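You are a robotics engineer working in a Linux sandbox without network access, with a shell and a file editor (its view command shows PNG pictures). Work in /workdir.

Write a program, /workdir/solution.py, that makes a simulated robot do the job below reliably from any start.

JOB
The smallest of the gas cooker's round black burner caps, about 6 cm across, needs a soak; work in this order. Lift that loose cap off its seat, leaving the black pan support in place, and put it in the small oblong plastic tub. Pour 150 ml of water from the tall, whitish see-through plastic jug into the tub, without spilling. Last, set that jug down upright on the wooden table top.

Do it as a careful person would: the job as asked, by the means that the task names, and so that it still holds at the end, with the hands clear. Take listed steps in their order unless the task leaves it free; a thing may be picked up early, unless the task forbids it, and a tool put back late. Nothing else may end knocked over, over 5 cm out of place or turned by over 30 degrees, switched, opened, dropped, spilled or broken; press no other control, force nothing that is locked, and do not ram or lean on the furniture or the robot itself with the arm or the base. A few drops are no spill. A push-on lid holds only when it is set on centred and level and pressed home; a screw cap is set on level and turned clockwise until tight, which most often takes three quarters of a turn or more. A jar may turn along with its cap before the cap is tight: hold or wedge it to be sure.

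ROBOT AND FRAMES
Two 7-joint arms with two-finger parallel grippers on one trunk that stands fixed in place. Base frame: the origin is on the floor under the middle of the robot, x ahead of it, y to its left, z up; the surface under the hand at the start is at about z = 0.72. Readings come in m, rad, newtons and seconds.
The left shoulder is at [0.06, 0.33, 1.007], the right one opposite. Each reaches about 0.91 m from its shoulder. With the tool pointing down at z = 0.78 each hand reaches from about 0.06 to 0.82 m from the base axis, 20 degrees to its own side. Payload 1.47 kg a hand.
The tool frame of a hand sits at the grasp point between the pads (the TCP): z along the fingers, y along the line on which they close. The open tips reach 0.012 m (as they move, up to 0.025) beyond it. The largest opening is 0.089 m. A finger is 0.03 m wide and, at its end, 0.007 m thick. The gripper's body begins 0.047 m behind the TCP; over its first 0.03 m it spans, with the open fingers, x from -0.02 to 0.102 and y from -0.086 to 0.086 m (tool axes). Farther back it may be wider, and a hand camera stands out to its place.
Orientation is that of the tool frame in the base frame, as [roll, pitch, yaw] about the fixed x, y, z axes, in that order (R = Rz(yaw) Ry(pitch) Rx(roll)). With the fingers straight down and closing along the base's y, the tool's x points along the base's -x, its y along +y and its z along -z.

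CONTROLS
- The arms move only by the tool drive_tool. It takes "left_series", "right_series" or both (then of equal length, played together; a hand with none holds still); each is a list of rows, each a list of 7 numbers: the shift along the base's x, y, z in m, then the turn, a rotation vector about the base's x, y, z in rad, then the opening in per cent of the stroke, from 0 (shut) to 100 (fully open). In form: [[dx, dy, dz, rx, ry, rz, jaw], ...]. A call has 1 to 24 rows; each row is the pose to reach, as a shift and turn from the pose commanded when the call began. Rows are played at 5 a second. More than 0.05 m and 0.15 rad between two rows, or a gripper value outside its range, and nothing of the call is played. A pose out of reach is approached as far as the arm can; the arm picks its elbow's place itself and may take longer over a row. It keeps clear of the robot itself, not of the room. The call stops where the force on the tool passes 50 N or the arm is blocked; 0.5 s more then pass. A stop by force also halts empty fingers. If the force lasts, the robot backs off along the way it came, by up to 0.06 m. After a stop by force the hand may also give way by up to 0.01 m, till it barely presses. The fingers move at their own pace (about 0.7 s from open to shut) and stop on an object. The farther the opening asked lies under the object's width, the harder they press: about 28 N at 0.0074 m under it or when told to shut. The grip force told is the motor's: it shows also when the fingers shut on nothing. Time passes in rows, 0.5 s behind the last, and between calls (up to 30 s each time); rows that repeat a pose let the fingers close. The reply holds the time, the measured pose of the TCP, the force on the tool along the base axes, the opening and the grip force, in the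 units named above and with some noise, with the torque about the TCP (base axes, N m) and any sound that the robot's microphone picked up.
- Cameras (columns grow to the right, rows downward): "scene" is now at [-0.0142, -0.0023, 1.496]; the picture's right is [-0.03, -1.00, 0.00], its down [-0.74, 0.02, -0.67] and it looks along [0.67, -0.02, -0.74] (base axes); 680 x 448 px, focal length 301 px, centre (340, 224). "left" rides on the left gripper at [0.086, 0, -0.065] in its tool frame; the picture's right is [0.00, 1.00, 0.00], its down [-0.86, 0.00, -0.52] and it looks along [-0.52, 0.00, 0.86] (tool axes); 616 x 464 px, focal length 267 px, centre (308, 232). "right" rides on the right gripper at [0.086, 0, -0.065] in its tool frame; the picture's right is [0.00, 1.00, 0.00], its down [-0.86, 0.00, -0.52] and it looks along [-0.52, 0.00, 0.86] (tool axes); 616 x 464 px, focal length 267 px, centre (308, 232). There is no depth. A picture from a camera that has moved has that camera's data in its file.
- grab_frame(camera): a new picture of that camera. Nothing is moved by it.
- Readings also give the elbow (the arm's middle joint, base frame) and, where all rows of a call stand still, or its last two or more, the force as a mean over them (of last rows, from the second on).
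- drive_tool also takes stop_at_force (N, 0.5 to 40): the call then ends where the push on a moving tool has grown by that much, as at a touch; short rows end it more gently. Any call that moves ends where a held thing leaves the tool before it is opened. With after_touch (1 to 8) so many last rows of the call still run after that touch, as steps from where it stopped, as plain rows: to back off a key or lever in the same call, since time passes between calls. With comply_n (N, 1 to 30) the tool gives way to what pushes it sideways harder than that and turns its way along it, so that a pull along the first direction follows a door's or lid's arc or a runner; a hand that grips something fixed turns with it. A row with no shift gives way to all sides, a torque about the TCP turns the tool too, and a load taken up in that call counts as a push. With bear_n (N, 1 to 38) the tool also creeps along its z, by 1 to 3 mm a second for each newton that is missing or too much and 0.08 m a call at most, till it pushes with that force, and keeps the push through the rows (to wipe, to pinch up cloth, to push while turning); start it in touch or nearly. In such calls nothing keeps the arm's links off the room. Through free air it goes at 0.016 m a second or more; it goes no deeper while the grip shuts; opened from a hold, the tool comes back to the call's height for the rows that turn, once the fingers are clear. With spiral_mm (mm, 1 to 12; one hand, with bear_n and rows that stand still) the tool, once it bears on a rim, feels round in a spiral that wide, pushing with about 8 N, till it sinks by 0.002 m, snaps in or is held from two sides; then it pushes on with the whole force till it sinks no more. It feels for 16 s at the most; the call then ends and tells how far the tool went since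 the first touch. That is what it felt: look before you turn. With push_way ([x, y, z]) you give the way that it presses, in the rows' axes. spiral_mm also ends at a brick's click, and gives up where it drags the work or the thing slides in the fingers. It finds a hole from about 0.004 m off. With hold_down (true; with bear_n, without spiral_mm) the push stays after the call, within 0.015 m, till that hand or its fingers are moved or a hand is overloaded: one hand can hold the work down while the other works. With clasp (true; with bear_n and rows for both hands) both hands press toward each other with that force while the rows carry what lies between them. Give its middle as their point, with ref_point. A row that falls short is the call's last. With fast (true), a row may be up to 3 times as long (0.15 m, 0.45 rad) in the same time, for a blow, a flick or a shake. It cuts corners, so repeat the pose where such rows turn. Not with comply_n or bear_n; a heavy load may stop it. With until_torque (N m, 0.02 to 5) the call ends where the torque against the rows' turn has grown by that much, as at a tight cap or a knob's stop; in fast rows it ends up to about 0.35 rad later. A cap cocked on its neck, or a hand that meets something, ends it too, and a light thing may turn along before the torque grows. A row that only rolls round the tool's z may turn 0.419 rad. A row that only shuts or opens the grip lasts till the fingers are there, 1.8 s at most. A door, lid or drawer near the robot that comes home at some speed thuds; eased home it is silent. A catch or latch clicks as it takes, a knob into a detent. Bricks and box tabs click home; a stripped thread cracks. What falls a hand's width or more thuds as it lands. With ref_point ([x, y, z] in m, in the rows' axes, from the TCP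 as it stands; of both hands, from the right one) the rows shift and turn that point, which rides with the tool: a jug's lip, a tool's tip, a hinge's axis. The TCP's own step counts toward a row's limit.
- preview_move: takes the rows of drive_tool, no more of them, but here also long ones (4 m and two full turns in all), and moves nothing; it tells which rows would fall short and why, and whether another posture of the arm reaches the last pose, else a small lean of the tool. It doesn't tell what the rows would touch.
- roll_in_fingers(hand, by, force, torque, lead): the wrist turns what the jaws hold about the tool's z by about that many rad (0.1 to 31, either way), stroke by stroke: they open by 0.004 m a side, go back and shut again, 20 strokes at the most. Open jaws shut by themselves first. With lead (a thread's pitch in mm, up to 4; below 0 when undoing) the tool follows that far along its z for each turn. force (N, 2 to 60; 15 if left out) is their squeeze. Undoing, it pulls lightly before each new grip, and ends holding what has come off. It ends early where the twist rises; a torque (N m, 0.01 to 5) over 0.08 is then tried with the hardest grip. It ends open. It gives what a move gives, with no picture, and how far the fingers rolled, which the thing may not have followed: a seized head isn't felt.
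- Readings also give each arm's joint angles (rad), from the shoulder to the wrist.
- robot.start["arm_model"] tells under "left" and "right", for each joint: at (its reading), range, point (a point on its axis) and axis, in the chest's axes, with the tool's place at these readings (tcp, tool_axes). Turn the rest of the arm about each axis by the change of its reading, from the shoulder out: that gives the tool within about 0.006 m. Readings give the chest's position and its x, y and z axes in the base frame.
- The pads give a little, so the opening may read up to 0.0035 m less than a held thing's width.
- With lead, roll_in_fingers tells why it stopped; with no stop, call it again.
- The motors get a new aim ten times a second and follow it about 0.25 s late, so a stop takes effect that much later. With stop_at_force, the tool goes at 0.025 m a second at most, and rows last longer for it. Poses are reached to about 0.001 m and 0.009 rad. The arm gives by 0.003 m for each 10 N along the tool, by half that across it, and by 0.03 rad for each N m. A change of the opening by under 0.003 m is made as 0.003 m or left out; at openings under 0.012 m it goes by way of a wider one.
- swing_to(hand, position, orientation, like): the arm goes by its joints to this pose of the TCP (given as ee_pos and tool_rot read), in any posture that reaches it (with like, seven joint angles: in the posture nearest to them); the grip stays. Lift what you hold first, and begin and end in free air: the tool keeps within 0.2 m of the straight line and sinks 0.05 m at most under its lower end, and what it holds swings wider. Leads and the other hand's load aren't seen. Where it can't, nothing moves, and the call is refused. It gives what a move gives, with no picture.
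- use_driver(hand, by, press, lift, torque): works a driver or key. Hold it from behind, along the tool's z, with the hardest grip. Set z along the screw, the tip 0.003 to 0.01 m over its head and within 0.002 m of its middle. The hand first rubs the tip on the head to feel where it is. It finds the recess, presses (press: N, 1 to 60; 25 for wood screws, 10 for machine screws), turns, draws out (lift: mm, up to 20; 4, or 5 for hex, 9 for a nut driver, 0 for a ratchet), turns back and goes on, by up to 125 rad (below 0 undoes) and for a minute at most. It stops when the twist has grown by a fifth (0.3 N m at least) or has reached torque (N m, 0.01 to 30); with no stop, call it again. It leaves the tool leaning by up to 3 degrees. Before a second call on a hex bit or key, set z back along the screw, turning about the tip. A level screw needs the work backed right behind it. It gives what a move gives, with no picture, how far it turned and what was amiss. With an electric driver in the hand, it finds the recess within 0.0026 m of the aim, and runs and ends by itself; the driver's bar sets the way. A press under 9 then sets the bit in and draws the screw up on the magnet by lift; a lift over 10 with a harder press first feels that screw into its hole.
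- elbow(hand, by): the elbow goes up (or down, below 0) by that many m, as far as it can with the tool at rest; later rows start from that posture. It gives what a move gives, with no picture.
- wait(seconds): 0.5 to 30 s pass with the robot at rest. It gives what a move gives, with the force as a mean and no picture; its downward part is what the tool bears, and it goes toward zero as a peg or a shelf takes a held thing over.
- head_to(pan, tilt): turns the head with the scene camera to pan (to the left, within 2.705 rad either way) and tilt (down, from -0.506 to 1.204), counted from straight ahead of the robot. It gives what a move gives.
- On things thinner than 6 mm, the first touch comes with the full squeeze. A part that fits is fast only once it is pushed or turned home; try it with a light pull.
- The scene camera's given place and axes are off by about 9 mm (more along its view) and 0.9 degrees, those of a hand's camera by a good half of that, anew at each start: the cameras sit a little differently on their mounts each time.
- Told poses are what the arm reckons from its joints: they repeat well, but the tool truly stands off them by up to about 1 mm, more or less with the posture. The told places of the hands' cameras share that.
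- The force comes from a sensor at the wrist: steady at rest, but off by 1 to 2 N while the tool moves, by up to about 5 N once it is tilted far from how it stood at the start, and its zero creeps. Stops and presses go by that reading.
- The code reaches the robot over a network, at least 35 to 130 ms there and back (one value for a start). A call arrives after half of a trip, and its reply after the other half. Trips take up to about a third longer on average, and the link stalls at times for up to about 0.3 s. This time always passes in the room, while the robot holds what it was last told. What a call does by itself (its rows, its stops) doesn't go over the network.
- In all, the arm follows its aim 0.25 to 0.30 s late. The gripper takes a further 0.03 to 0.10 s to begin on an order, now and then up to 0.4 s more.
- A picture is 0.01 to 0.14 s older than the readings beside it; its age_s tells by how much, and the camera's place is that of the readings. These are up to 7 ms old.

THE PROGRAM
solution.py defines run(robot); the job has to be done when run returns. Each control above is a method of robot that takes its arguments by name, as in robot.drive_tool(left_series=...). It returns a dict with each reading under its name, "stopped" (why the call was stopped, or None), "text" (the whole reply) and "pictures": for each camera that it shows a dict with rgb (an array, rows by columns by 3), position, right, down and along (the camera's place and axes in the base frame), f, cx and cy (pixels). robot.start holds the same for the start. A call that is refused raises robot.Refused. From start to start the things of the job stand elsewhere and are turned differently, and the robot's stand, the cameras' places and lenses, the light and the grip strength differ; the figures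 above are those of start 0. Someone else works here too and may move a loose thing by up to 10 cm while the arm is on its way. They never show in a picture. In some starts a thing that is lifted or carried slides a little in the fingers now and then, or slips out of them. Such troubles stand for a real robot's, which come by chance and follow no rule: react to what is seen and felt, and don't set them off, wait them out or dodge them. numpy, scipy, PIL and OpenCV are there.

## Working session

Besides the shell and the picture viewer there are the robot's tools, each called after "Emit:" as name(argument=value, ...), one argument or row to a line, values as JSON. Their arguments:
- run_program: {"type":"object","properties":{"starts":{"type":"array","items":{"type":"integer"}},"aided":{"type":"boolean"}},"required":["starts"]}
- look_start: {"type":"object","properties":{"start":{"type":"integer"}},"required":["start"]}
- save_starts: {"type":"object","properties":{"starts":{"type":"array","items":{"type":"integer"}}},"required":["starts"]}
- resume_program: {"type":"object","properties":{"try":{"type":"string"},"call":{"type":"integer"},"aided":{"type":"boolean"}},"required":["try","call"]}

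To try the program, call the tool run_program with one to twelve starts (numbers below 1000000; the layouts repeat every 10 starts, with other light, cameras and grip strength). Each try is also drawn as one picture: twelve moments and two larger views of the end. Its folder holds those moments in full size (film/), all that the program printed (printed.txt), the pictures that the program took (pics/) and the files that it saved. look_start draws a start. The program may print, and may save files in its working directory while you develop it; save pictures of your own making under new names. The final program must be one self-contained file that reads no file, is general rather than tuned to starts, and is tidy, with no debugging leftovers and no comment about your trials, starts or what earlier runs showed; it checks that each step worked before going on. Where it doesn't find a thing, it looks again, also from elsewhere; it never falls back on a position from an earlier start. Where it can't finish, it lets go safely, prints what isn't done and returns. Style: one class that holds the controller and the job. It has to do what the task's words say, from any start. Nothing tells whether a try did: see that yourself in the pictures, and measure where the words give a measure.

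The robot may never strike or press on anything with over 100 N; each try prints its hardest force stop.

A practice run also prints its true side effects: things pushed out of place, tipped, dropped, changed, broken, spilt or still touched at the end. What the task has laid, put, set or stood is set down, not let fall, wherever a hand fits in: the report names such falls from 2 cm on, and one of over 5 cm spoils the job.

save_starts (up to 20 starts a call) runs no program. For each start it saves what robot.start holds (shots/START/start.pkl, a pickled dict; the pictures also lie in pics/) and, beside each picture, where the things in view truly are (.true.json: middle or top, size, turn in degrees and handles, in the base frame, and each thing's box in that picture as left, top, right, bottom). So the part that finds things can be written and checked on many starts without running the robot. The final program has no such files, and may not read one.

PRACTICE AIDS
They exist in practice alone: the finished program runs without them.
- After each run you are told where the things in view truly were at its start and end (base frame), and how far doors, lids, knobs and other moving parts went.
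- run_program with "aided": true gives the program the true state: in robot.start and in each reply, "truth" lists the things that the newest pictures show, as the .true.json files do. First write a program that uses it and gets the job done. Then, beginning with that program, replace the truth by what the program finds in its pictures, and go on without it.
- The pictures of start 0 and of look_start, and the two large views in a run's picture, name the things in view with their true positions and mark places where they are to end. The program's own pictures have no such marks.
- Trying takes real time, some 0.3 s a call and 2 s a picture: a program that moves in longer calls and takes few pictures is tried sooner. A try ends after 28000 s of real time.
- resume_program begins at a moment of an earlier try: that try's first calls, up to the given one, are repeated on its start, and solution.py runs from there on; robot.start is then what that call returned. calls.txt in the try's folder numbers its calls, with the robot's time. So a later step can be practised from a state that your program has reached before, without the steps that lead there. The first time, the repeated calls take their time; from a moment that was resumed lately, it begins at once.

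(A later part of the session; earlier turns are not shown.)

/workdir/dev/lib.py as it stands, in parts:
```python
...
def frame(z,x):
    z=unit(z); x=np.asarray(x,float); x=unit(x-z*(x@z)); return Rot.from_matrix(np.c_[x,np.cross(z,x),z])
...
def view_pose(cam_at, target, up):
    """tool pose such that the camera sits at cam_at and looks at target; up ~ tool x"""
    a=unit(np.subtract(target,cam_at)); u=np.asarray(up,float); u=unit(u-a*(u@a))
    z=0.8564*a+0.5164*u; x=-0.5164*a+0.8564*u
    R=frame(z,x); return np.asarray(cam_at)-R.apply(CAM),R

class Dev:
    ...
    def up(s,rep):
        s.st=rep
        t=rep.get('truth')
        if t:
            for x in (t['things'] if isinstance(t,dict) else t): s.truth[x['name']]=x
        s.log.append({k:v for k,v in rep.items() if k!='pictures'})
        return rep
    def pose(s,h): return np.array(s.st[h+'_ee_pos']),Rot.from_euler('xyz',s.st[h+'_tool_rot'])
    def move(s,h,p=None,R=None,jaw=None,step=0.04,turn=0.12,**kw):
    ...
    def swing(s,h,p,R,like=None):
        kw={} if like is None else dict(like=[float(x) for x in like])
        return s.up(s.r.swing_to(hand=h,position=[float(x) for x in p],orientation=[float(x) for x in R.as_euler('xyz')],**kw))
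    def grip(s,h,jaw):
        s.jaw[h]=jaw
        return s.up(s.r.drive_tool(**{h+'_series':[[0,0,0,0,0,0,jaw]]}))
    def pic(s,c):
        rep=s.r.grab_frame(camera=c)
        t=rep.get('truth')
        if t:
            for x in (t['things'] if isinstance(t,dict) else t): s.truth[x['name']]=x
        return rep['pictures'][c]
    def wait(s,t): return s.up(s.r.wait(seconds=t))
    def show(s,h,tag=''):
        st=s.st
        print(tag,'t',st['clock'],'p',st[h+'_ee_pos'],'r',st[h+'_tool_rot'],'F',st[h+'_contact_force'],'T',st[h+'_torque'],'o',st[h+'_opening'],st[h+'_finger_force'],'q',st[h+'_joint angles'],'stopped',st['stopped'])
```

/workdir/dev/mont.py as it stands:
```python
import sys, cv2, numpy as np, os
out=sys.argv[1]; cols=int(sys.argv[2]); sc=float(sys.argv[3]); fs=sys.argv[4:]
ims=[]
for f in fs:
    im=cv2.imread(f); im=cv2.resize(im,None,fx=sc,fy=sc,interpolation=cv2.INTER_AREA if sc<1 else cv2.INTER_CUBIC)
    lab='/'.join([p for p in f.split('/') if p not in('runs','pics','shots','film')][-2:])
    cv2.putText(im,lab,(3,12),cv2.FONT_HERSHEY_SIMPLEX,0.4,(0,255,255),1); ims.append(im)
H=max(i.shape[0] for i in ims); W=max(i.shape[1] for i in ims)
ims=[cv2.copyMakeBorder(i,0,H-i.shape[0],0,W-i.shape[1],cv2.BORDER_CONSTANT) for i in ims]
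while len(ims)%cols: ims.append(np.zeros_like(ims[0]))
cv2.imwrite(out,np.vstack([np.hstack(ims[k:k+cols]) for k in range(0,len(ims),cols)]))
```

```bash
cd /workdir; cat > dev/e2.py <<'E'
def dn(deg): a=np.radians(deg); return frame([0,0,-1],[np.cos(a),np.sin(a),0])
def roll(d,h,ang):
    n=int(abs(ang)/0.4)+1
    d.up(d.r.drive_tool(**{h+'_series':[[0,0,0,0,0,ang*i/n,d.jaw[h]] for i in range(1,n+1)]}))
def run(robot):
    d=Dev(robot); T=d.truth
    C=np.array(T['small burner cap']['centre']); tub=np.array(T['clear plastic tub']['centre']); ty=T['clear plastic tub']['yaw']
    d.move('left',[0.33,0.35,1.08])
    h='right'
    d.move(h,[0.45,-0.2,1.1],dn(180)); d.pic(h)
    roll(d,h,-np.radians(110)); d.pic(h); roll(d,h,-np.radians(115)); d.show(h); d.pic(h)
    d.move(h,[C[0]-0.05,C[1]-0.03,1.1],dn(-45)); d.show(h); d.pic(h)
    d.move(h,[C[0],C[1],0.97],dn(-45)); d.show(h); d.pic(h)
    d.move(h,[C[0],C[1],0.90],dn(-45)); d.show(h); d.pic(h); d.pic('scene')
    d.move(h,[C[0],C[1],0.875],dn(-45),jaw=0); d.grip(h,0); d.show(h); d.pic(h)
    rep=d.move(h,[C[0],C[1],0.85],dn(-45),step=0.002,stop_at_force=2); d.show(h,'touch'); 
    d.move(h,[C[0],C[1],0.875],dn(-45)); d.grip(h,76); d.show(h)
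    rep=d.move(h,[C[0],C[1],0.825],dn(-45),step=0.003,stop_at_force=2); d.show(h,'touch base'); 
    d.move(h,[C[0],C[1],0.875],dn(-45)); d.grip(h,92)
    rep=d.move(h,[C[0],C[1],0.845],dn(-45),step=0.004,stop_at_force=3); d.show(h,'down'); d.pic(h)
    d.grip(h,0); d.show(h,'grip'); d.wait(1); print(d.st['right_mean force'])
    d.move(h,[C[0],C[1],0.875],dn(-45),step=0.005,stop_at_force=10); d.show(h,'lift'); d.wait(1); print(d.st['right_mean force']); d.pic(h); print(T['small burner cap'])
    d.move(h,[C[0]-0.05,C[1]-0.04,0.89]); d.move(h,[0.5,C[1]-0.04,0.89]); d.show(h); d.pic(h)
    d.move(h,[tub[0],tub[1],0.85],dn(ty-180)); d.show(h); d.pic(h); print(T['small burner cap'])
    d.move(h,[tub[0],tub[1],0.765]); rep=d.move(h,[tub[0],tub[1],0.73],step=0.003,stop_at_force=3); d.show(h,'tub touch'); d.pic(h); print(T['small burner cap'])
    d.grip(h,85); d.show(h); d.move(h,[tub[0],tub[1],0.88]); d.pic(h); print(T['small burner cap'],T['clear plastic tub'])
    d.move(h,[0.33,-0.33,1.0]);
    h='left'
    RJ=Rot.from_euler('z',-4,degrees=True); O=np.array([.635,.026,.831]); b=np.radians(10)
    g=np.array([-.103,.008,.14]); Rg=frame([0,-np.cos(b),-np.sin(b)],[0,0,1]); R=RJ*Rg; p=O+RJ.apply(g); z=R.apply([0,0,1])
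    d.move(h,p-0.15*z,R); d.show(h); d.pic(h)
    d.move(h,p-0.07*z,R,jaw=38); d.show(h); d.pic(h)
    pv,Rv=view_pose([0.40,-0.15,1.12],[0.54,0.04,0.96],[0,0,1]); d.swing('right',pv,Rv); d.show('right')
    d.move(h,p,R,step=0.005,stop_at_force=2.5); d.show(h); d.pic(h); d.pic('right'); print(T['plastic jug'])
    d.wait(1.5); print('zero',d.st['left_mean force'])
    d.grip(h,0); d.show(h,'grip'); d.pic(h); print(T['plastic jug'])
    d.move(h,p+[0,0,0.03],R,step=0.005); d.show(h,'lift'); 
    for i in range(3): d.wait(1.5); print('w',d.st['left_mean force'],d.st['left_torque'])
    d.pic(h); d.pic('right'); d.pic('scene'); print(T['plastic jug']); print(T.keys())
    for i in range(10): d.wait(3); print('w',d.st['clock'],d.st['left_mean force'],d.st['left_torque'],d.st['right_mean force'])
    d.pic('scene');print(T['plastic jug'])
E
cat dev/lib.py dev/e2.py > solution.py
```

```text
(no output)
```

Emit:
run_program(
  starts=[0],
  aided=true,
)

```text
start 0: the program ran to its end; ended at 110 s after 71 calls; force stops 0; side effects: jug is still touched; picture: runs/003_start0/film.png
truly, at the start (base frame, m): small burner cap middle [0.701, -0.112, 0.83], turned 180.0 degrees; clear plastic tub middle [0.382, 0.004, 0.741], turned 163.0 degrees; plastic jug middle [0.62, 0.027, 0.937], turned -4.0 degrees; back left ring knob middle [0.567, 0.085, 0.767], turned to 0.0 degrees (shut 0.0, open 160.0); front left ring knob middle [0.567, 0.195, 0.767], turned to 0.0 degrees (shut 0.0, open 160.0); back right ring knob middle [0.567, -0.05, 0.767], turned to 0.0 degrees (shut 0.0, open 160.0); large burner cap middle [0.708, 0.151, 0.83], turned 180.0 degrees; front right ring knob middle [0.567, -0.16, 0.767], turned to 0.0 degrees (shut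 0.0, open 160.0)
truly, at the end (base frame, m): small burner cap middle [0.382, 0.004, 0.729], turned -152.0 degrees; clear plastic tub middle [0.382, 0.004, 0.741], turned 163.0 degrees; plastic jug middle [0.614, 0.029, 0.962], turned -4.0 degrees; back left ring knob middle [0.567, 0.085, 0.767], turned to 0.0 degrees (shut 0.0, open 160.0); back right ring knob middle [0.567, -0.05, 0.767], turned to 0.0 degrees (shut 0.0, open 160.0); large burner cap middle [0.708, 0.151, 0.83], turned 180.0 degrees; front left ring knob middle [0.567, 0.195, 0.767], turned to 0.0 degrees (shut 0.0, open 160.0); front right ring knob middle [0.567, -0.16, 0.767], turned to 0.0 degrees (shut 0.0, open 160.0); pan support middle [0.841, 0.155, 0.828], turned 180.0 degrees; pan support middle [0.841, -0.106, 0.828], turned 180.0 degrees; wooden spatula middle [0.913, 0.067, 0.946], turned 64.0 degrees
truly, parts that move: back left ring knob turns from 0 (shut) to 160 (open) degrees: 0 at the start, 0 to 0 on the way, 0 at the end; front left ring knob turns from 0 (shut) to 160 (open) degrees: 0 at the start, 0 to 0 on the way, 0 at the end; back right ring knob turns from 0 (shut) to 160 (open) degrees: 0 at the start, 0 to 0 on the way, 0 at the end; front right ring knob turns from 0 (shut) to 160 (open) degrees: 0 at the start, 0 to 0 on the way, 0 at the end
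, 2.021, 1.557, 1.782, -2.384] stopped None
 t 59.1 p [0.4358, -0.1022, 1.0309] r [3.087, -1.518, 0.988] F [-3.0, 2.0, 3.5] T [-0.33, 0.36, -0.64] o 0.076 0.0 q [-0.361, -0.634, 0.628, 2.88, 2.335, 1.18, -2.334] stopped None
 t 62.7 p [0.532, 0.0404, 0.9715] r [3.136, -1.398, -1.637] F [0.1, 0.1, -0.5] T [-0.09, 0.01, -0.02] o 0.0335 0.0 q [0.766, 0.447, -0.74, 2.042, 1.66, 1.656, -2.377] stopped None
{'name': 'plastic jug', 'centre': [0.62, 0.027, 0.937], 'size': [0.192, 0.124, 0.212], 'yaw': -4.0, 'tilt': 0, 'foot_top_z': [0.831, 1.043]}
zero [0.05, 0.21, -0.54]
grip t 66.0 p [0.5325, 0.0408, 0.9719] r [-3.072, -1.398, -1.71] F [0.4, 0.3, 0.1] T [-0.11, -0.37, 0.02] o 0.0158 28.0 q [0.768, 0.445, -0.742, 2.044, 1.662, 1.653, -2.388] stopped None
{'name': 'plastic jug', 'centre': [0.616, 0.027, 0.937], 'size': [0.192, 0.124, 0.212], 'yaw': -4.0, 'tilt': 0, 'foot_top_z': [0.831, 1.043]}
lift t 67.9 p [0.5322, 0.0413, 1.0005] r [3.089, -1.389, -1.585] F [0.0, 0.2, -5.9] T [-0.03, 0.51, -0.01] o 0.0155 27.9 q [0.785, 0.374, -0.754, 2.04, 1.623, 1.62, -2.307] stopped None
w [0.11, 0.29, -5.83] [-0.03, 0.51, -0.02]
w [0.12, 0.29, -5.85] [-0.03, 0.51, -0.04]
w [0.13, 0.28, -5.87] [-0.04, 0.51, -0.03]
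{'name': 'plastic jug', 'centre': [0.615, 0.029, 0.962], 'size': [0.192, 0.124, 0.212], 'yaw': -4.0, 'tilt': 2, 'foot_top_z': [0.852, 1.072]}
dict_keys(['small burner cap', 'clear plastic tub', 'plastic jug', 'back left ring knob', 'front left ring knob', 'back right ring knob', 'large burner cap', 'front right ring knob', 'pan support', 'aluminium pot', 'wooden spatula', 'black cooking pot', 'groundnut paste', 'bowl of boiled managu', 'lid', 'groundnut paste jar'])
w 77.8 [0.1, 0.25, -5.83] [-0.02, 0.51, -0.01] [-3.14, 1.89, 3.63]
w 81.4 [0.06, 0.23, -5.82] [-0.04, 0.51, -0.02] [-3.14, 1.86, 3.64]
w 84.9 [0.03, 0.22, -5.79] [-0.03, 0.51, -0.02] [-3.13, 1.85, 3.65]
w 88.5 [-0.01, 0.23, -5.78] [-0.03, 0.51, -0.01] [-3.13, 1.9, 3.64]
w 92.0 [-0.02, 0.28, -5.74] [-0.02, 0.5, -0.01] [-3.16, 1.93, 3.63]
w 95.6 [-0.01, 0.3, -5.72] [-0.01, 0.5, 0.01] [-3.15, 1.95, 3.63]
w 99.1 [-0.07, 0.32, -5.67] [-0.04, 0.5, 0.02] [-3.19, 1.94, 3.6]
w 102.7 [-0.08, 0.31, -5.66] [-0.02, 0.51, 0.0] [-3.22, 1.91, 3.6]
w 106.2 [-0.06, 0.32, -5.66] [-0.01, 0.5, -0.01] [-3.18, 1.93, 3.6]
w 109.8 [0.0, 0.35, -5.61] [-0.01, 0.51, -0.01] [-3.2, 1.95, 3.6]
{'name': 'plastic jug', 'centre': [0.614, 0.029, 0.962], 'size': [0.192, 0.124, 0.212], 'yaw': -4.0, 'tilt': 2, 'foot_top_z': [0.851, 1.072]}
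```

```bash
cd /workdir; cat $(ls -d runs/* | tail -1)/printed.txt; ls $(ls -d runs/* | tail -1)/pics/*.png | xargs -n1 basename | tr '\n' ' '; tail -3 $(ls -d runs/* | tail -1)/calls.txt
```

```text
 t 6.9 p [0.4502, -0.2002, 1.1] r [-3.14, 0.003, -0.787] F [0.1, 0.0, 0.1] T [0.0, 0.02, 0.01] o 0.0889 0.1 q [0.534, -0.225, -0.187, 1.894, -0.038, 1.471, 1.143] stopped None
 t 9.5 p [0.6509, -0.1415, 1.1003] r [-3.14, -0.002, -0.782] F [0.0, -0.1, 0.1] T [0.03, 0.01, 0.0] o 0.0889 0.0 q [0.393, 0.674, -0.197, 0.705, 0.124, 1.768, 1.044] stopped None
 t 11.1 p [0.7003, -0.112, 0.9694] r [3.136, 0.002, -0.791] F [0.2, 0.3, -0.6] T [-0.05, 0.02, 0.0] o 0.0889 0.1 q [0.405, 0.86, -0.18, 0.773, 0.136, 1.522, 1.07] stopped None
 t 12.2 p [0.7011, -0.1122, 0.9008] r [3.14, 0.0, -0.782] F [0.2, -0.1, -0.3] T [0.01, 0.04, 0.02] o 0.0889 0.0 q [0.45, 0.836, -0.225, 1.023, 0.173, 1.302, 1.033] stopped None
 t 15.2 p [0.7018, -0.1116, 0.874] r [-3.141, -0.004, -0.782] F [0.2, 0.0, 0.2] T [0.01, 0.03, 0.01] o 0.0 23.1 q [0.456, 0.85, -0.223, 1.075, 0.175, 1.232, 1.031] stopped None
STOP stopped in row 9 (right hand): the force on the tool changed by as much as was asked; the commanded pose now lies on the row's line, as far along as the tool got
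touch t 17.7 p [0.7015, -0.1117, 0.8614] r [-3.141, -0.004, -0.782] F [-0.1, 0.1, 0.7] T [-0.01, 0.03, 0.01] o 0.0 22.7 q [0.457, 0.859, -0.22, 1.098, 0.176, 1.203, 1.03] stopped stopped in row 9 (right hand): the force on the tool changed by as much as was asked; the commanded pose now lies on the row's line, as far along as the tool got
 t 21.4 p [0.7007, -0.1121, 0.8749] r [-3.137, 0.003, -0.791] F [0.1, 0.1, 0.2] T [-0.01, 0.01, 0.0] o 0.0673 0.0 q [0.454, 0.84, -0.22, 1.089, 0.18, 1.225, 1.035] stopped None
STOP stopped in row 17 (right hand): the force on the tool changed by as much as was asked; the commanded pose now lies on the row's line, as far along as the tool got
touch base t 25.6 p [0.7012, -0.1123, 0.8272] r [3.14, -0.002, -0.782] F [-0.2, 0.0, 0.9] T [-0.01, 0.01, 0.01] o 0.0673 0.1 q [0.456, 0.892, -0.213, 1.138, 0.18, 1.131, 1.025] stopped stopped in row 17 (right hand): the force on the tool changed by as much as was asked; the commanded pose now lies on the row's line, as far along as the tool got
down t 29.8 p [0.7012, -0.1124, 0.8451] r [-3.133, 0.002, -0.782] F [0.3, -0.4, 0.2] T [0.07, 0.05, 0.0] o 0.0821 0.0 q [0.45, 0.862, -0.209, 1.136, 0.18, 1.152, 1.023] stopped None
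grip t 31.6 p [0.7011, -0.1119, 0.8453] r [-3.138, -0.003, -0.782] F [0.3, -0.3, 0.3] T [0.03, 0.05, 0.01] o 0.0634 27.8 q [0.454, 0.866, -0.213, 1.131, 0.175, 1.157, 1.028] stopped None
[0.25, -0.29, 0.31]
lift t 34.9 p [0.701, -0.1119, 0.8749] r [3.14, 0.004, -0.782] F [0.5, 0.3, -0.4] T [-0.03, 0.07, 0.0] o 0.0634 27.3 q [0.449, 0.85, -0.213, 1.068, 0.169, 1.241, 1.031] stopped None
[0.22, -0.25, -0.38]
{'name': 'small burner cap', 'centre': [0.701, -0.113, 0.859], 'size': [0.064, 0.064, 0.011], 'yaw': -180.0, 'tilt': 0, 'foot_top_z': [0.854, 0.865]}
 t 39.2 p [0.4992, -0.1519, 0.8898] r [3.14, 0.004, -0.782] F [0.4, 0.1, -0.4] T [0.0, 0.05, 0.01] o 0.0634 27.4 q [0.611, 0.112, -0.232, 2.143, 0.035, 0.894, 1.141] stopped None
 t 40.9 p [0.383, 0.0028, 0.8496] r [-3.138, 0.0, -0.302] F [0.4, -0.2, -0.6] T [0.02, 0.07, 0.01] o 0.0634 28.2 q [0.808, 0.143, -0.007, 2.232, 0.003, 0.763, 1.1] stopped None
{'name': 'small burner cap', 'centre': [0.383, 0.003, 0.833], 'size': [0.064, 0.064, 0.011], 'yaw': -152.0, 'tilt': 0, 'foot_top_z': [0.828, 0.838]}
STOP stopped in row 9 (right hand): the force on the tool changed by as much as was asked; the commanded pose now lies on the row's line, as far along as the tool got
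tub touch t 44.5 p [0.3819, 0.0048, 0.7459] r [-3.138, -0.002, -0.302] F [0.4, 0.1, 0.8] T [-0.04, 0.04, 0.01] o 0.0634 27.4 q [0.805, 0.384, 0.002, 2.269, 0.0, 0.483, 1.107] stopped stopped in row 9 (right hand): the force on the tool changed by as much as was asked; the commanded pose now lies on the row's line, as far along as the tool got
{'name': 'small burner cap', 'centre': [0.382, 0.005, 0.729], 'size': [0.064, 0.064, 0.011], 'yaw': -152.0, 'tilt': 0, 'foot_top_z': [0.724, 0.735]}
 t 45.5 p [0.3819, 0.0047, 0.7459] r [-3.138, -0.002, -0.302] F [0.2, 0.0, 0.3] T [0.0, 0.03, 0.01] o 0.076 0.1 q [0.803, 0.384, 0.002, 2.269, 0.0, 0.483, 1.107] stopped None
{'name': 'small burner cap', 'centre': [0.382, 0.004, 0.729], 'size': [0.064, 0.064, 0.011], 'yaw': -152.0, 'tilt': 0, 'foot_top_z': [0.724, 0.735]} {'name': 'clear plastic tub', 'centre': [0.382, 0.004, 0.741], 'size': [0.112, 0.166, 0.042], 'yaw': 163.0, 'tilt': 0, 'foot_top_z': [0.72, 0.762]}
 t 53.5 p [0.5433, 0.1885, 0.9959] r [3.126, -1.396, -1.627] F [-0.1, 0.1, -0.6] T [-0.09, 0.01, 0.01] o 0.0889 0.0 q [0.522, 0.504, -0.871, 1.943, 1.477, 1.958, -2.396] stopped None
 t 55.0 p [0.5375, 0.1099, 0.9842] r [3.14, -1.398, -1.639] F [0.1, 0.0, -0.5] T [-0.08, 0.02, -0.03] o 0.0335 0.0 q [0.653, 0.445, -0.796, 2.021, 1.557, 1.782, -2.384] stopped None
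 t 59.1 p [0.4358, -0.1022, 1.0309] r [3.087, -1.518, 0.988] F [-3.0, 2.0, 3.5] T [-0.33, 0.36, -0.64] o 0.076 0.0 q [-0.361, -0.634, 0.628, 2.88, 2.335, 1.18, -2.334] stopped None
 t 62.7 p [0.532, 0.0404, 0.9715] r [3.136, -1.398, -1.637] F [0.1, 0.1, -0.5] T [-0.09, 0.01, -0.02] o 0.0335 0.0 q [0.766, 0.447, -0.74, 2.042, 1.66, 1.656, -2.377] stopped None
{'name': 'plastic jug', 'centre': [0.62, 0.027, 0.937], 'size': [0.192, 0.124, 0.212], 'yaw': -4.0, 'tilt': 0, 'foot_top_z': [0.831, 1.043]}
zero [0.05, 0.21, -0.54]
grip t 66.0 p [0.5325, 0.0408, 0.9719] r [-3.072, -1.398, -1.71] F [0.4, 0.3, 0.1] T [-0.11, -0.37, 0.02] o 0.0158 28.0 q [0.768, 0.445, -0.742, 2.044, 1.662, 1.653, -2.388] stopped None
{'name': 'plastic jug', 'centre': [0.616, 0.027, 0.937], 'size': [0.192, 0.124, 0.212], 'yaw': -4.0, 'tilt': 0, 'foot_top_z': [0.831, 1.043]}
lift t 67.9 p [0.5322, 0.0413, 1.0005] r [3.089, -1.389, -1.585] F [0.0, 0.2, -5.9] T [-0.03, 0.51, -0.01] o 0.0155 27.9 q [0.785, 0.374, -0.754, 2.04, 1.623, 1.62, -2.307] stopped None
w [0.11, 0.29, -5.83] [-0.03, 0.51, -0.02]
w [0.12, 0.29, -5.85] [-0.03, 0.51, -0.04]
w [0.13, 0.28, -5.87] [-0.04, 0.51, -0.03]
{'name': 'plastic jug', 'centre': [0.615, 0.029, 0.962], 'size': [0.192, 0.124, 0.212], 'yaw': -4.0, 'tilt': 2, 'foot_top_z': [0.852, 1.072]}
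dict_keys(['small burner cap', 'clear plastic tub', 'plastic jug', 'back left ring knob', 'front left ring knob', 'back right ring knob', 'large burner cap', 'front right ring knob', 'pan support', 'aluminium pot', 'wooden spatula', 'black cooking pot', 'groundnut paste', 'bowl of boiled managu', 'lid', 'groundnut paste jar'])
w 77.8 [0.1, 0.25, -5.83] [-0.02, 0.51, -0.01] [-3.14, 1.89, 3.63]
w 81.4 [0.06, 0.23, -5.82] [-0.04, 0.51, -0.02] [-3.14, 1.86, 3.64]
w 84.9 [0.03, 0.22, -5.79] [-0.03, 0.51, -0.02] [-3.13, 1.85, 3.65]
w 88.5 [-0.01, 0.23, -5.78] [-0.03, 0.51, -0.01] [-3.13, 1.9, 3.64]
w 92.0 [-0.02, 0.28, -5.74] [-0.02, 0.5, -0.01] [-3.16, 1.93, 3.63]
w 95.6 [-0.01, 0.3, -5.72] [-0.01, 0.5, 0.01] [-3.15, 1.95, 3.63]
w 99.1 [-0.07, 0.32, -5.67] [-0.04, 0.5, 0.02] [-3.19, 1.94, 3.6]
w 102.7 [-0.08, 0.31, -5.66] [-0.02, 0.51, 0.0] [-3.22, 1.91, 3.6]
w 106.2 [-0.06, 0.32, -5.66] [-0.01, 0.5, -0.01] [-3.18, 1.93, 3.6]
w 109.8 [0.0, 0.35, -5.61] [-0.01, 0.51, -0.01] [-3.2, 1.95, 3.6]
{'name': 'plastic jug', 'centre': [0.614, 0.029, 0.962], 'size': [0.192, 0.124, 0.212], 'yaw': -4.0, 'tilt': 2, 'foot_top_z': [0.851, 1.072]}
000_left.png 000_right.png 000_scene.png 003_right.png 006_right.png 008_right.png 010_right.png 013_right.png 015_right.png 016_scene.png 019_right.png 029_right.png 035_right.png 039_right.png 041_right.png 045_right.png 048_right.png 052_left.png 054_left.png 058_left.png 059_right.png 063_left.png 069_left.png 070_right.png 071_scene.png 087_scene.png 69 106.2 s wait
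70 109.8 s wait
71 109.9 s grab_frame
```

```bash
cd /workdir; P=runs/003_start0/pics; python3 dev/mont.py dev/m.png 3 0.9 $P/010_right.png $P/013_right.png $P/015_right.png $P/029_right.png $P/035_right.png $P/041_right.png $P/045_right.png $P/048_right.png $P/016_scene.png;  python3 dev/mont.py dev/m2.png 3 0.9 $P/052_left.png $P/054_left.png $P/058_left.png $P/059_right.png $P/069_left.png $P/070_right.png
```

```text
(no output)
```

View /workdir/dev/m.png

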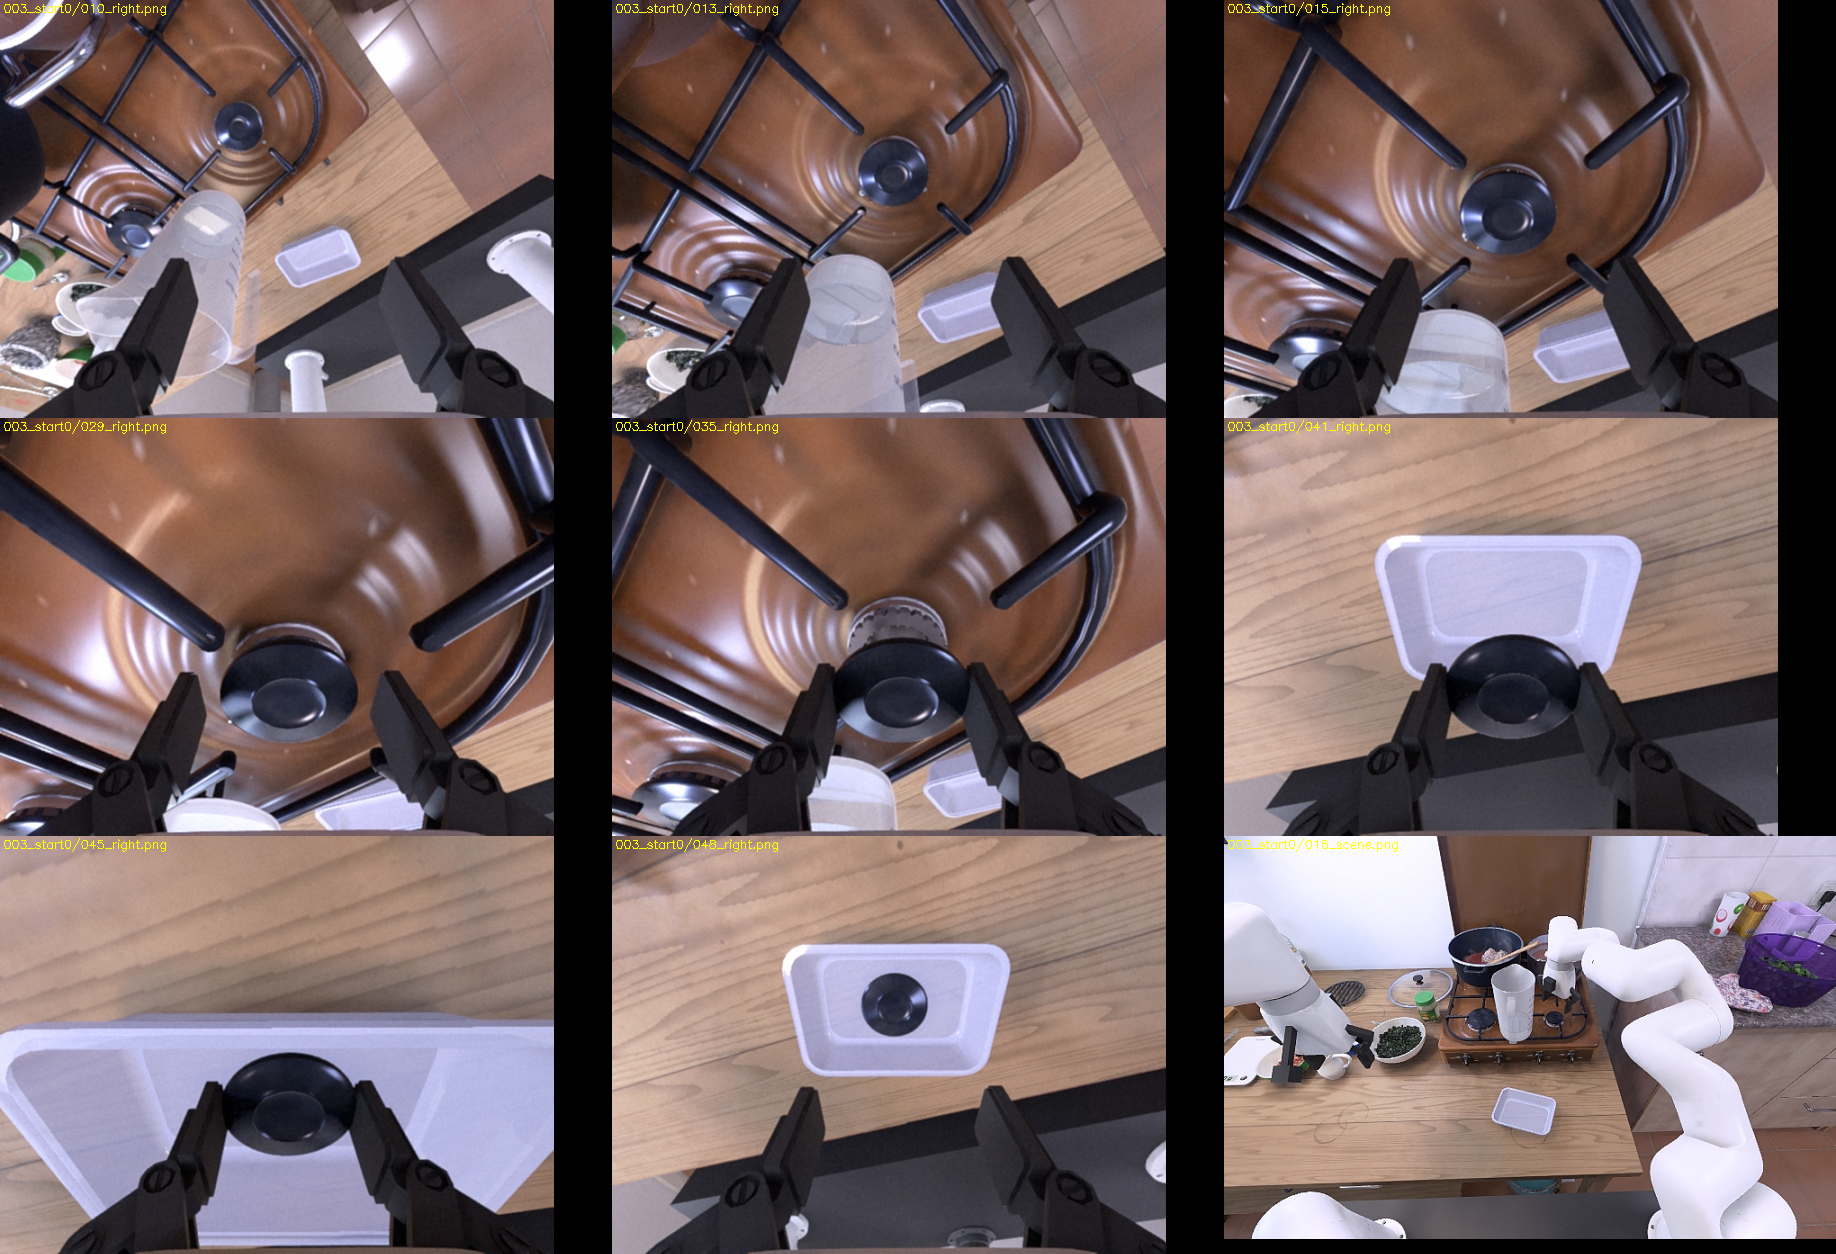

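View /workdir/dev/m2.png

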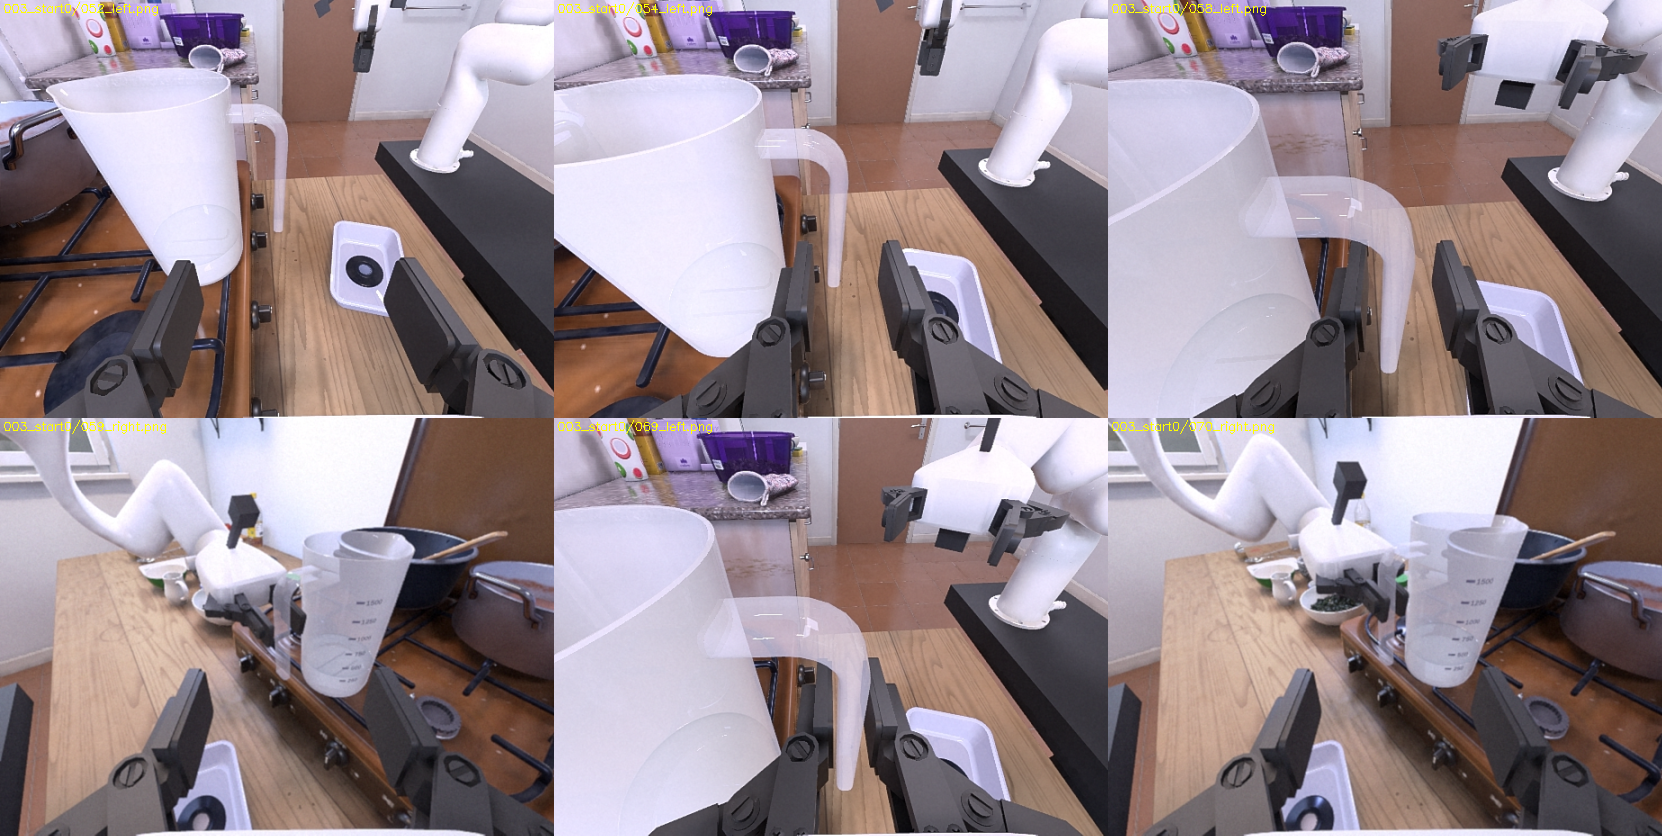

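```bash
cd /workdir; sed -n 48,60p runs/003_start0/calls.txt; cat > dev/e3.py <<'E'
LIP=np.array([0.081,0,0.212])
def run(robot):
    d=Dev(robot); T=d.truth; h='left'; d.jaw[h]=0; b=np.radians(10)
    g=np.array([-.099,.008,.14]); Rg=frame([0,-np.cos(b),-np.sin(b)],[0,0,1])
    tub=np.array([0.382,0.004]); hd=-75
    def tool(lip,hd,t):
        R=Rot.from_euler('ZY',[hd,t],degrees=True); return np.asarray(lip)+R.apply(g-LIP),R*Rg
    d.move('right',[0.33,-0.25,1.05])
    pv,Rv=view_pose([0.17,-0.08,0.98],[0.38,0.08,0.82],[0,0,1]); d.swing('right',pv,Rv); d.show('right')
    p,R=d.pose(h); d.move(h,p+[-0.10,0.05,0.0],R,step=0.02)
    lipxy=tub-0.025*np.array([np.cos(np.radians(hd)),np.sin(np.radians(hd))])
    def z(t):
        a=np.radians(t); return max(0.805,0.745+0.212*np.cos(a)-0.03*np.sin(a)+0.03*np.cos(a))
    d.move(h,*tool([*lipxy,1.02],hd,0),step=0.02,turn=0.06); d.show(h); d.pic('scene'); d.pic('right'); d.pic('left')
    seq=[0,15,30,40,50,55,60,62,64,65,66,67,68,69,70,71,72,73,74,75,76,77,78,80,82,84,86,88,90,94,98,102,90,80,70,60,40,20,0]
    for i,t in enumerate(seq):
        p,R=tool([*lipxy,z(t)+(0.02 if t>90 else 0)],hd,t); d.move(h,p,R,step=0.02,turn=0.05)
        f=[]
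        for k in range(3 if 62<t and i<32 else 1):
            d.wait(1.0); f.append(d.st['left_mean force'][2])
        pm,Rm=d.pose(h); RJ=Rm*Rg.inv(); tm=np.degrees(np.arccos(RJ.apply([0,0,1])[2]))
        j=T.get('plastic jug',{})
        print(t,'%.2f'%tm,d.st['clock'],f,d.st['left_mean force'][:2],d.st['left_torque'],d.st['left_opening'],j.get('centre'),j.get('tilt'),j.get('foot_top_z'),[k for k in d.st if 'sound' in k or 'heard' in k])
        if t in(60,68,72,76,84) and i<32: d.pic('right'); d.pic('scene'); d.pic('left')
    print(d.st['text']); print(d.st['truth'])
    d.move(h,*tool([0.40,0.16,0.72+0.212+0.02],hd,0),step=0.02)
    d.move(h,*tool([0.40,0.16,0.72+0.212+0.01],hd,0),step=0.02); d.wait(1); print('before',d.st['clock'],d.st['left_mean force'])
    d.move(h,*tool([0.40,0.16,0.72+0.212-0.01],hd,0),step=0.003,stop_at_force=1.5); d.show(h)
    d.grip(h,38); d.wait(1); print('after',d.st['clock'],d.st['left_mean force']); d.pic('scene'); print(T['plastic jug'])
    p,R=d.pose(h); d.move(h,p-0.08*R.apply([0,0,1]),R,step=0.02); d.wait(1); print('after',d.st['clock'],d.st['left_mean force']); d.pic('right')
    pickle.dump(d.log,open('log.pkl','wb'))
E
cat dev/lib.py dev/e3.py > solution.py
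```

```text
48 62.7 s drive_tool
49 62.7 s grab_frame
50 62.8 s grab_frame
51 64.9 s wait
52 66.0 s drive_tool
53 66.1 s grab_frame
54 67.9 s drive_tool
55 70.0 s wait
56 72.0 s wait
57 74.1 s wait
58 74.1 s grab_frame
59 74.2 s grab_frame
60 74.2 s grab_frame
```

Emit:
resume_program(
  try="runs/003_start0",
  call=58,
  aided=true,
)

```text
start 0: the program ran to its end; ended at 278 s after 158 calls; force stops 0; side effects: none; picture: runs/004_start0/film.png
truly, at the start (base frame, m): small burner cap middle [0.701, -0.112, 0.83], turned 180.0 degrees; clear plastic tub middle [0.382, 0.004, 0.741], turned 163.0 degrees; plastic jug middle [0.62, 0.027, 0.937], turned -4.0 degrees; back left ring knob middle [0.567, 0.085, 0.767], turned to 0.0 degrees (shut 0.0, open 160.0); front left ring knob middle [0.567, 0.195, 0.767], turned to 0.0 degrees (shut 0.0, open 160.0); back right ring knob middle [0.567, -0.05, 0.767], turned to 0.0 degrees (shut 0.0, open 160.0); large burner cap middle [0.708, 0.151, 0.83], turned 180.0 degrees; front right ring knob middle [0.567, -0.16, 0.767], turned to 0.0 degrees (shut 0.0, open 160.0)
truly, at the end (base frame, m): clear plastic tub middle [0.387, -0.039, 0.741], turned 155.0 degrees; plastic jug middle [0.378, 0.252, 0.826], turned -75.0 degrees; front left ring knob middle [0.567, 0.195, 0.767], turned to 0.0 degrees (shut 0.0, open 160.0); bowl of boiled managu middle [0.655, 0.45, 0.76], turned 180.0 degrees; back left ring knob middle [0.567, 0.085, 0.767], turned to 0.0 degrees (shut 0.0, open 160.0); milk jug middle [0.565, 0.635, 0.77], turned -80.0 degrees; large burner cap middle [0.708, 0.151, 0.83], turned 180.0 degrees; back right ring knob middle [0.567, -0.05, 0.767], turned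 to 0.0 degrees (shut 0.0, open 160.0); front right ring knob middle [0.567, -0.16, 0.767], turned to 0.0 degrees (shut 0.0, open 160.0); salt dish middle [0.685, 0.63, 0.743], turned 180.0 degrees; lid middle [0.835, 0.385, 0.823], turned -100.0 degrees; groundnut paste jar middle [0.835, 0.385, 0.775], turned -100.0 degrees
truly, parts that move: back left ring knob turns from 0 (shut) to 160 (open) degrees: 0 at the start, 0 to 0 on the way, 0 at the end; front left ring knob turns from 0 (shut) to 160 (open) degrees: 0 at the start, 0 to 0 on the way, 0 at the end; back right ring knob turns from 0 (shut) to 160 (open) degrees: 0 at the start, 0 to 0 on the way, 0 at the end; front right ring knob turns from 0 (shut) to 160 (open) degrees: 0 at the start, 0 to 0 on the way, 0 at the end; right table drawer slides from 0 (shut) to 320 (open) mm: -0 at the start, -0 to -0 on the way, -0 at the end
right_opening: 0.076
right_finger_force: 0.0
right_joint angles: [2.255, -0.103, -0.482, 3.131, -2.016, 1.566, 3.025]
right_elbow: [0.0688, -0.3021, 1.3029]
chest position: [-0.0001, -0.0001, 1.007]
chest axes: [[1.0, 0.0, 0.0], [0.0, 1.0, 0.0], [0.0, 0.0, 1.0]]
head pan, tilt: [-0.026, 0.831]
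[{'name': 'clear plastic tub', 'centre': [0.387, -0.039, 0.741], 'size': [0.112, 0.166, 0.042], 'yaw': 155.0, 'tilt': 0, 'foot_top_z': [0.72, 0.762]}, {'name': 'plastic jug', 'centre': [0.35, 0.121, 0.863], 'size': [0.192, 0.124, 0.212], 'yaw': -79.0, 'tilt': 3, 'foot_top_z': [0.752, 0.974]}, {'name': 'front left ring knob', 'centre': [0.567, 0.195, 0.767], 'handles': [[0.559, 0.195, 0.767]], 'moves': 'turns', 'axis': [-1.0, 0.0, 0.0], 'pivot': [0.578, 0.195, 0.767], 'now': 0.0, 'shut_open': [0.0, 160.0]}, {'name': 'back left ring knob', 'centre': [0.567, 0.085, 0.767], 'handles': [[0.559, 0.085, 0.767]], 'moves': 'turns', 'axis': [-1.0, 0.0, 0.0], 'pivot': [0.578, 0.085, 0.767], 'now': 0.0, 'shut_open': [0.0, 160.0]}, {'name': 'back right ring knob', 'centre': [0.567, -0.05, 0.767], 'handles': [[0.559, -0.05, 0.767]], 'moves': 'turns', 'axis': [-1.0, 0.0, 0.0], 'pivot': [0.578, -0.05, 0.767], 'now': 0.0, 'shut_open': [0.0, 160.0]}, {'name': 'large burner cap', 'centre': [0.708, 0.151, 0.83], 'size': [0.104, 0.104, 0.011], 'yaw': 180.0, 'tilt': 0, 'foot_top_z': [0.825, 0.836]}, {'name': 'front right ring knob', 'centre': [0.567, -0.16, 0.767], 'handles': [[0.559, -0.16, 0.767]], 'moves': 'turns', 'axis': [-1.0, 0.0, 0.0], 'pivot': [0.578, -0.16, 0.767], 'now': 0.0, 'shut_open': [0.0, 160.0]}, {'name': 'bowl of boiled managu', 'centre': [0.655, 0.45, 0.76], 'size': [0.2, 0.197, 0.08], 'yaw': 180.0, 'tilt': 0, 'foot_top_z': [0.72, 0.8]}]
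before 271.7 [-2.17, 1.4, 15.04]
STOP stopped in row 2 (left hand): the force on the tool changed by as much as was asked; the commanded pose now lies on the row's line, as far along as the tool got
 t 272.7 p [0.3614, 0.336, 0.8756] r [-3.016, -1.4, -3.005] F [-0.9, -0.1, 1.2] T [-0.03, -0.04, 0.03] o 0.0155 27.8 q [-0.206, 0.74, 0.08, 1.651, 0.126, 2.143, -3.021] stopped stopped in row 2 (left hand): the force on the tool changed by as much as was asked; the commanded pose now lies on the row's line, as far along as the tool got
after 275.4 [-0.84, -0.06, 0.17]
{'name': 'plastic jug', 'centre': [0.378, 0.252, 0.826], 'size': [0.192, 0.124, 0.212], 'yaw': -75.0, 'tilt': 0, 'foot_top_z': [0.72, 0.932]}
after 278.4 [-0.88, -0.04, 0.08]
```

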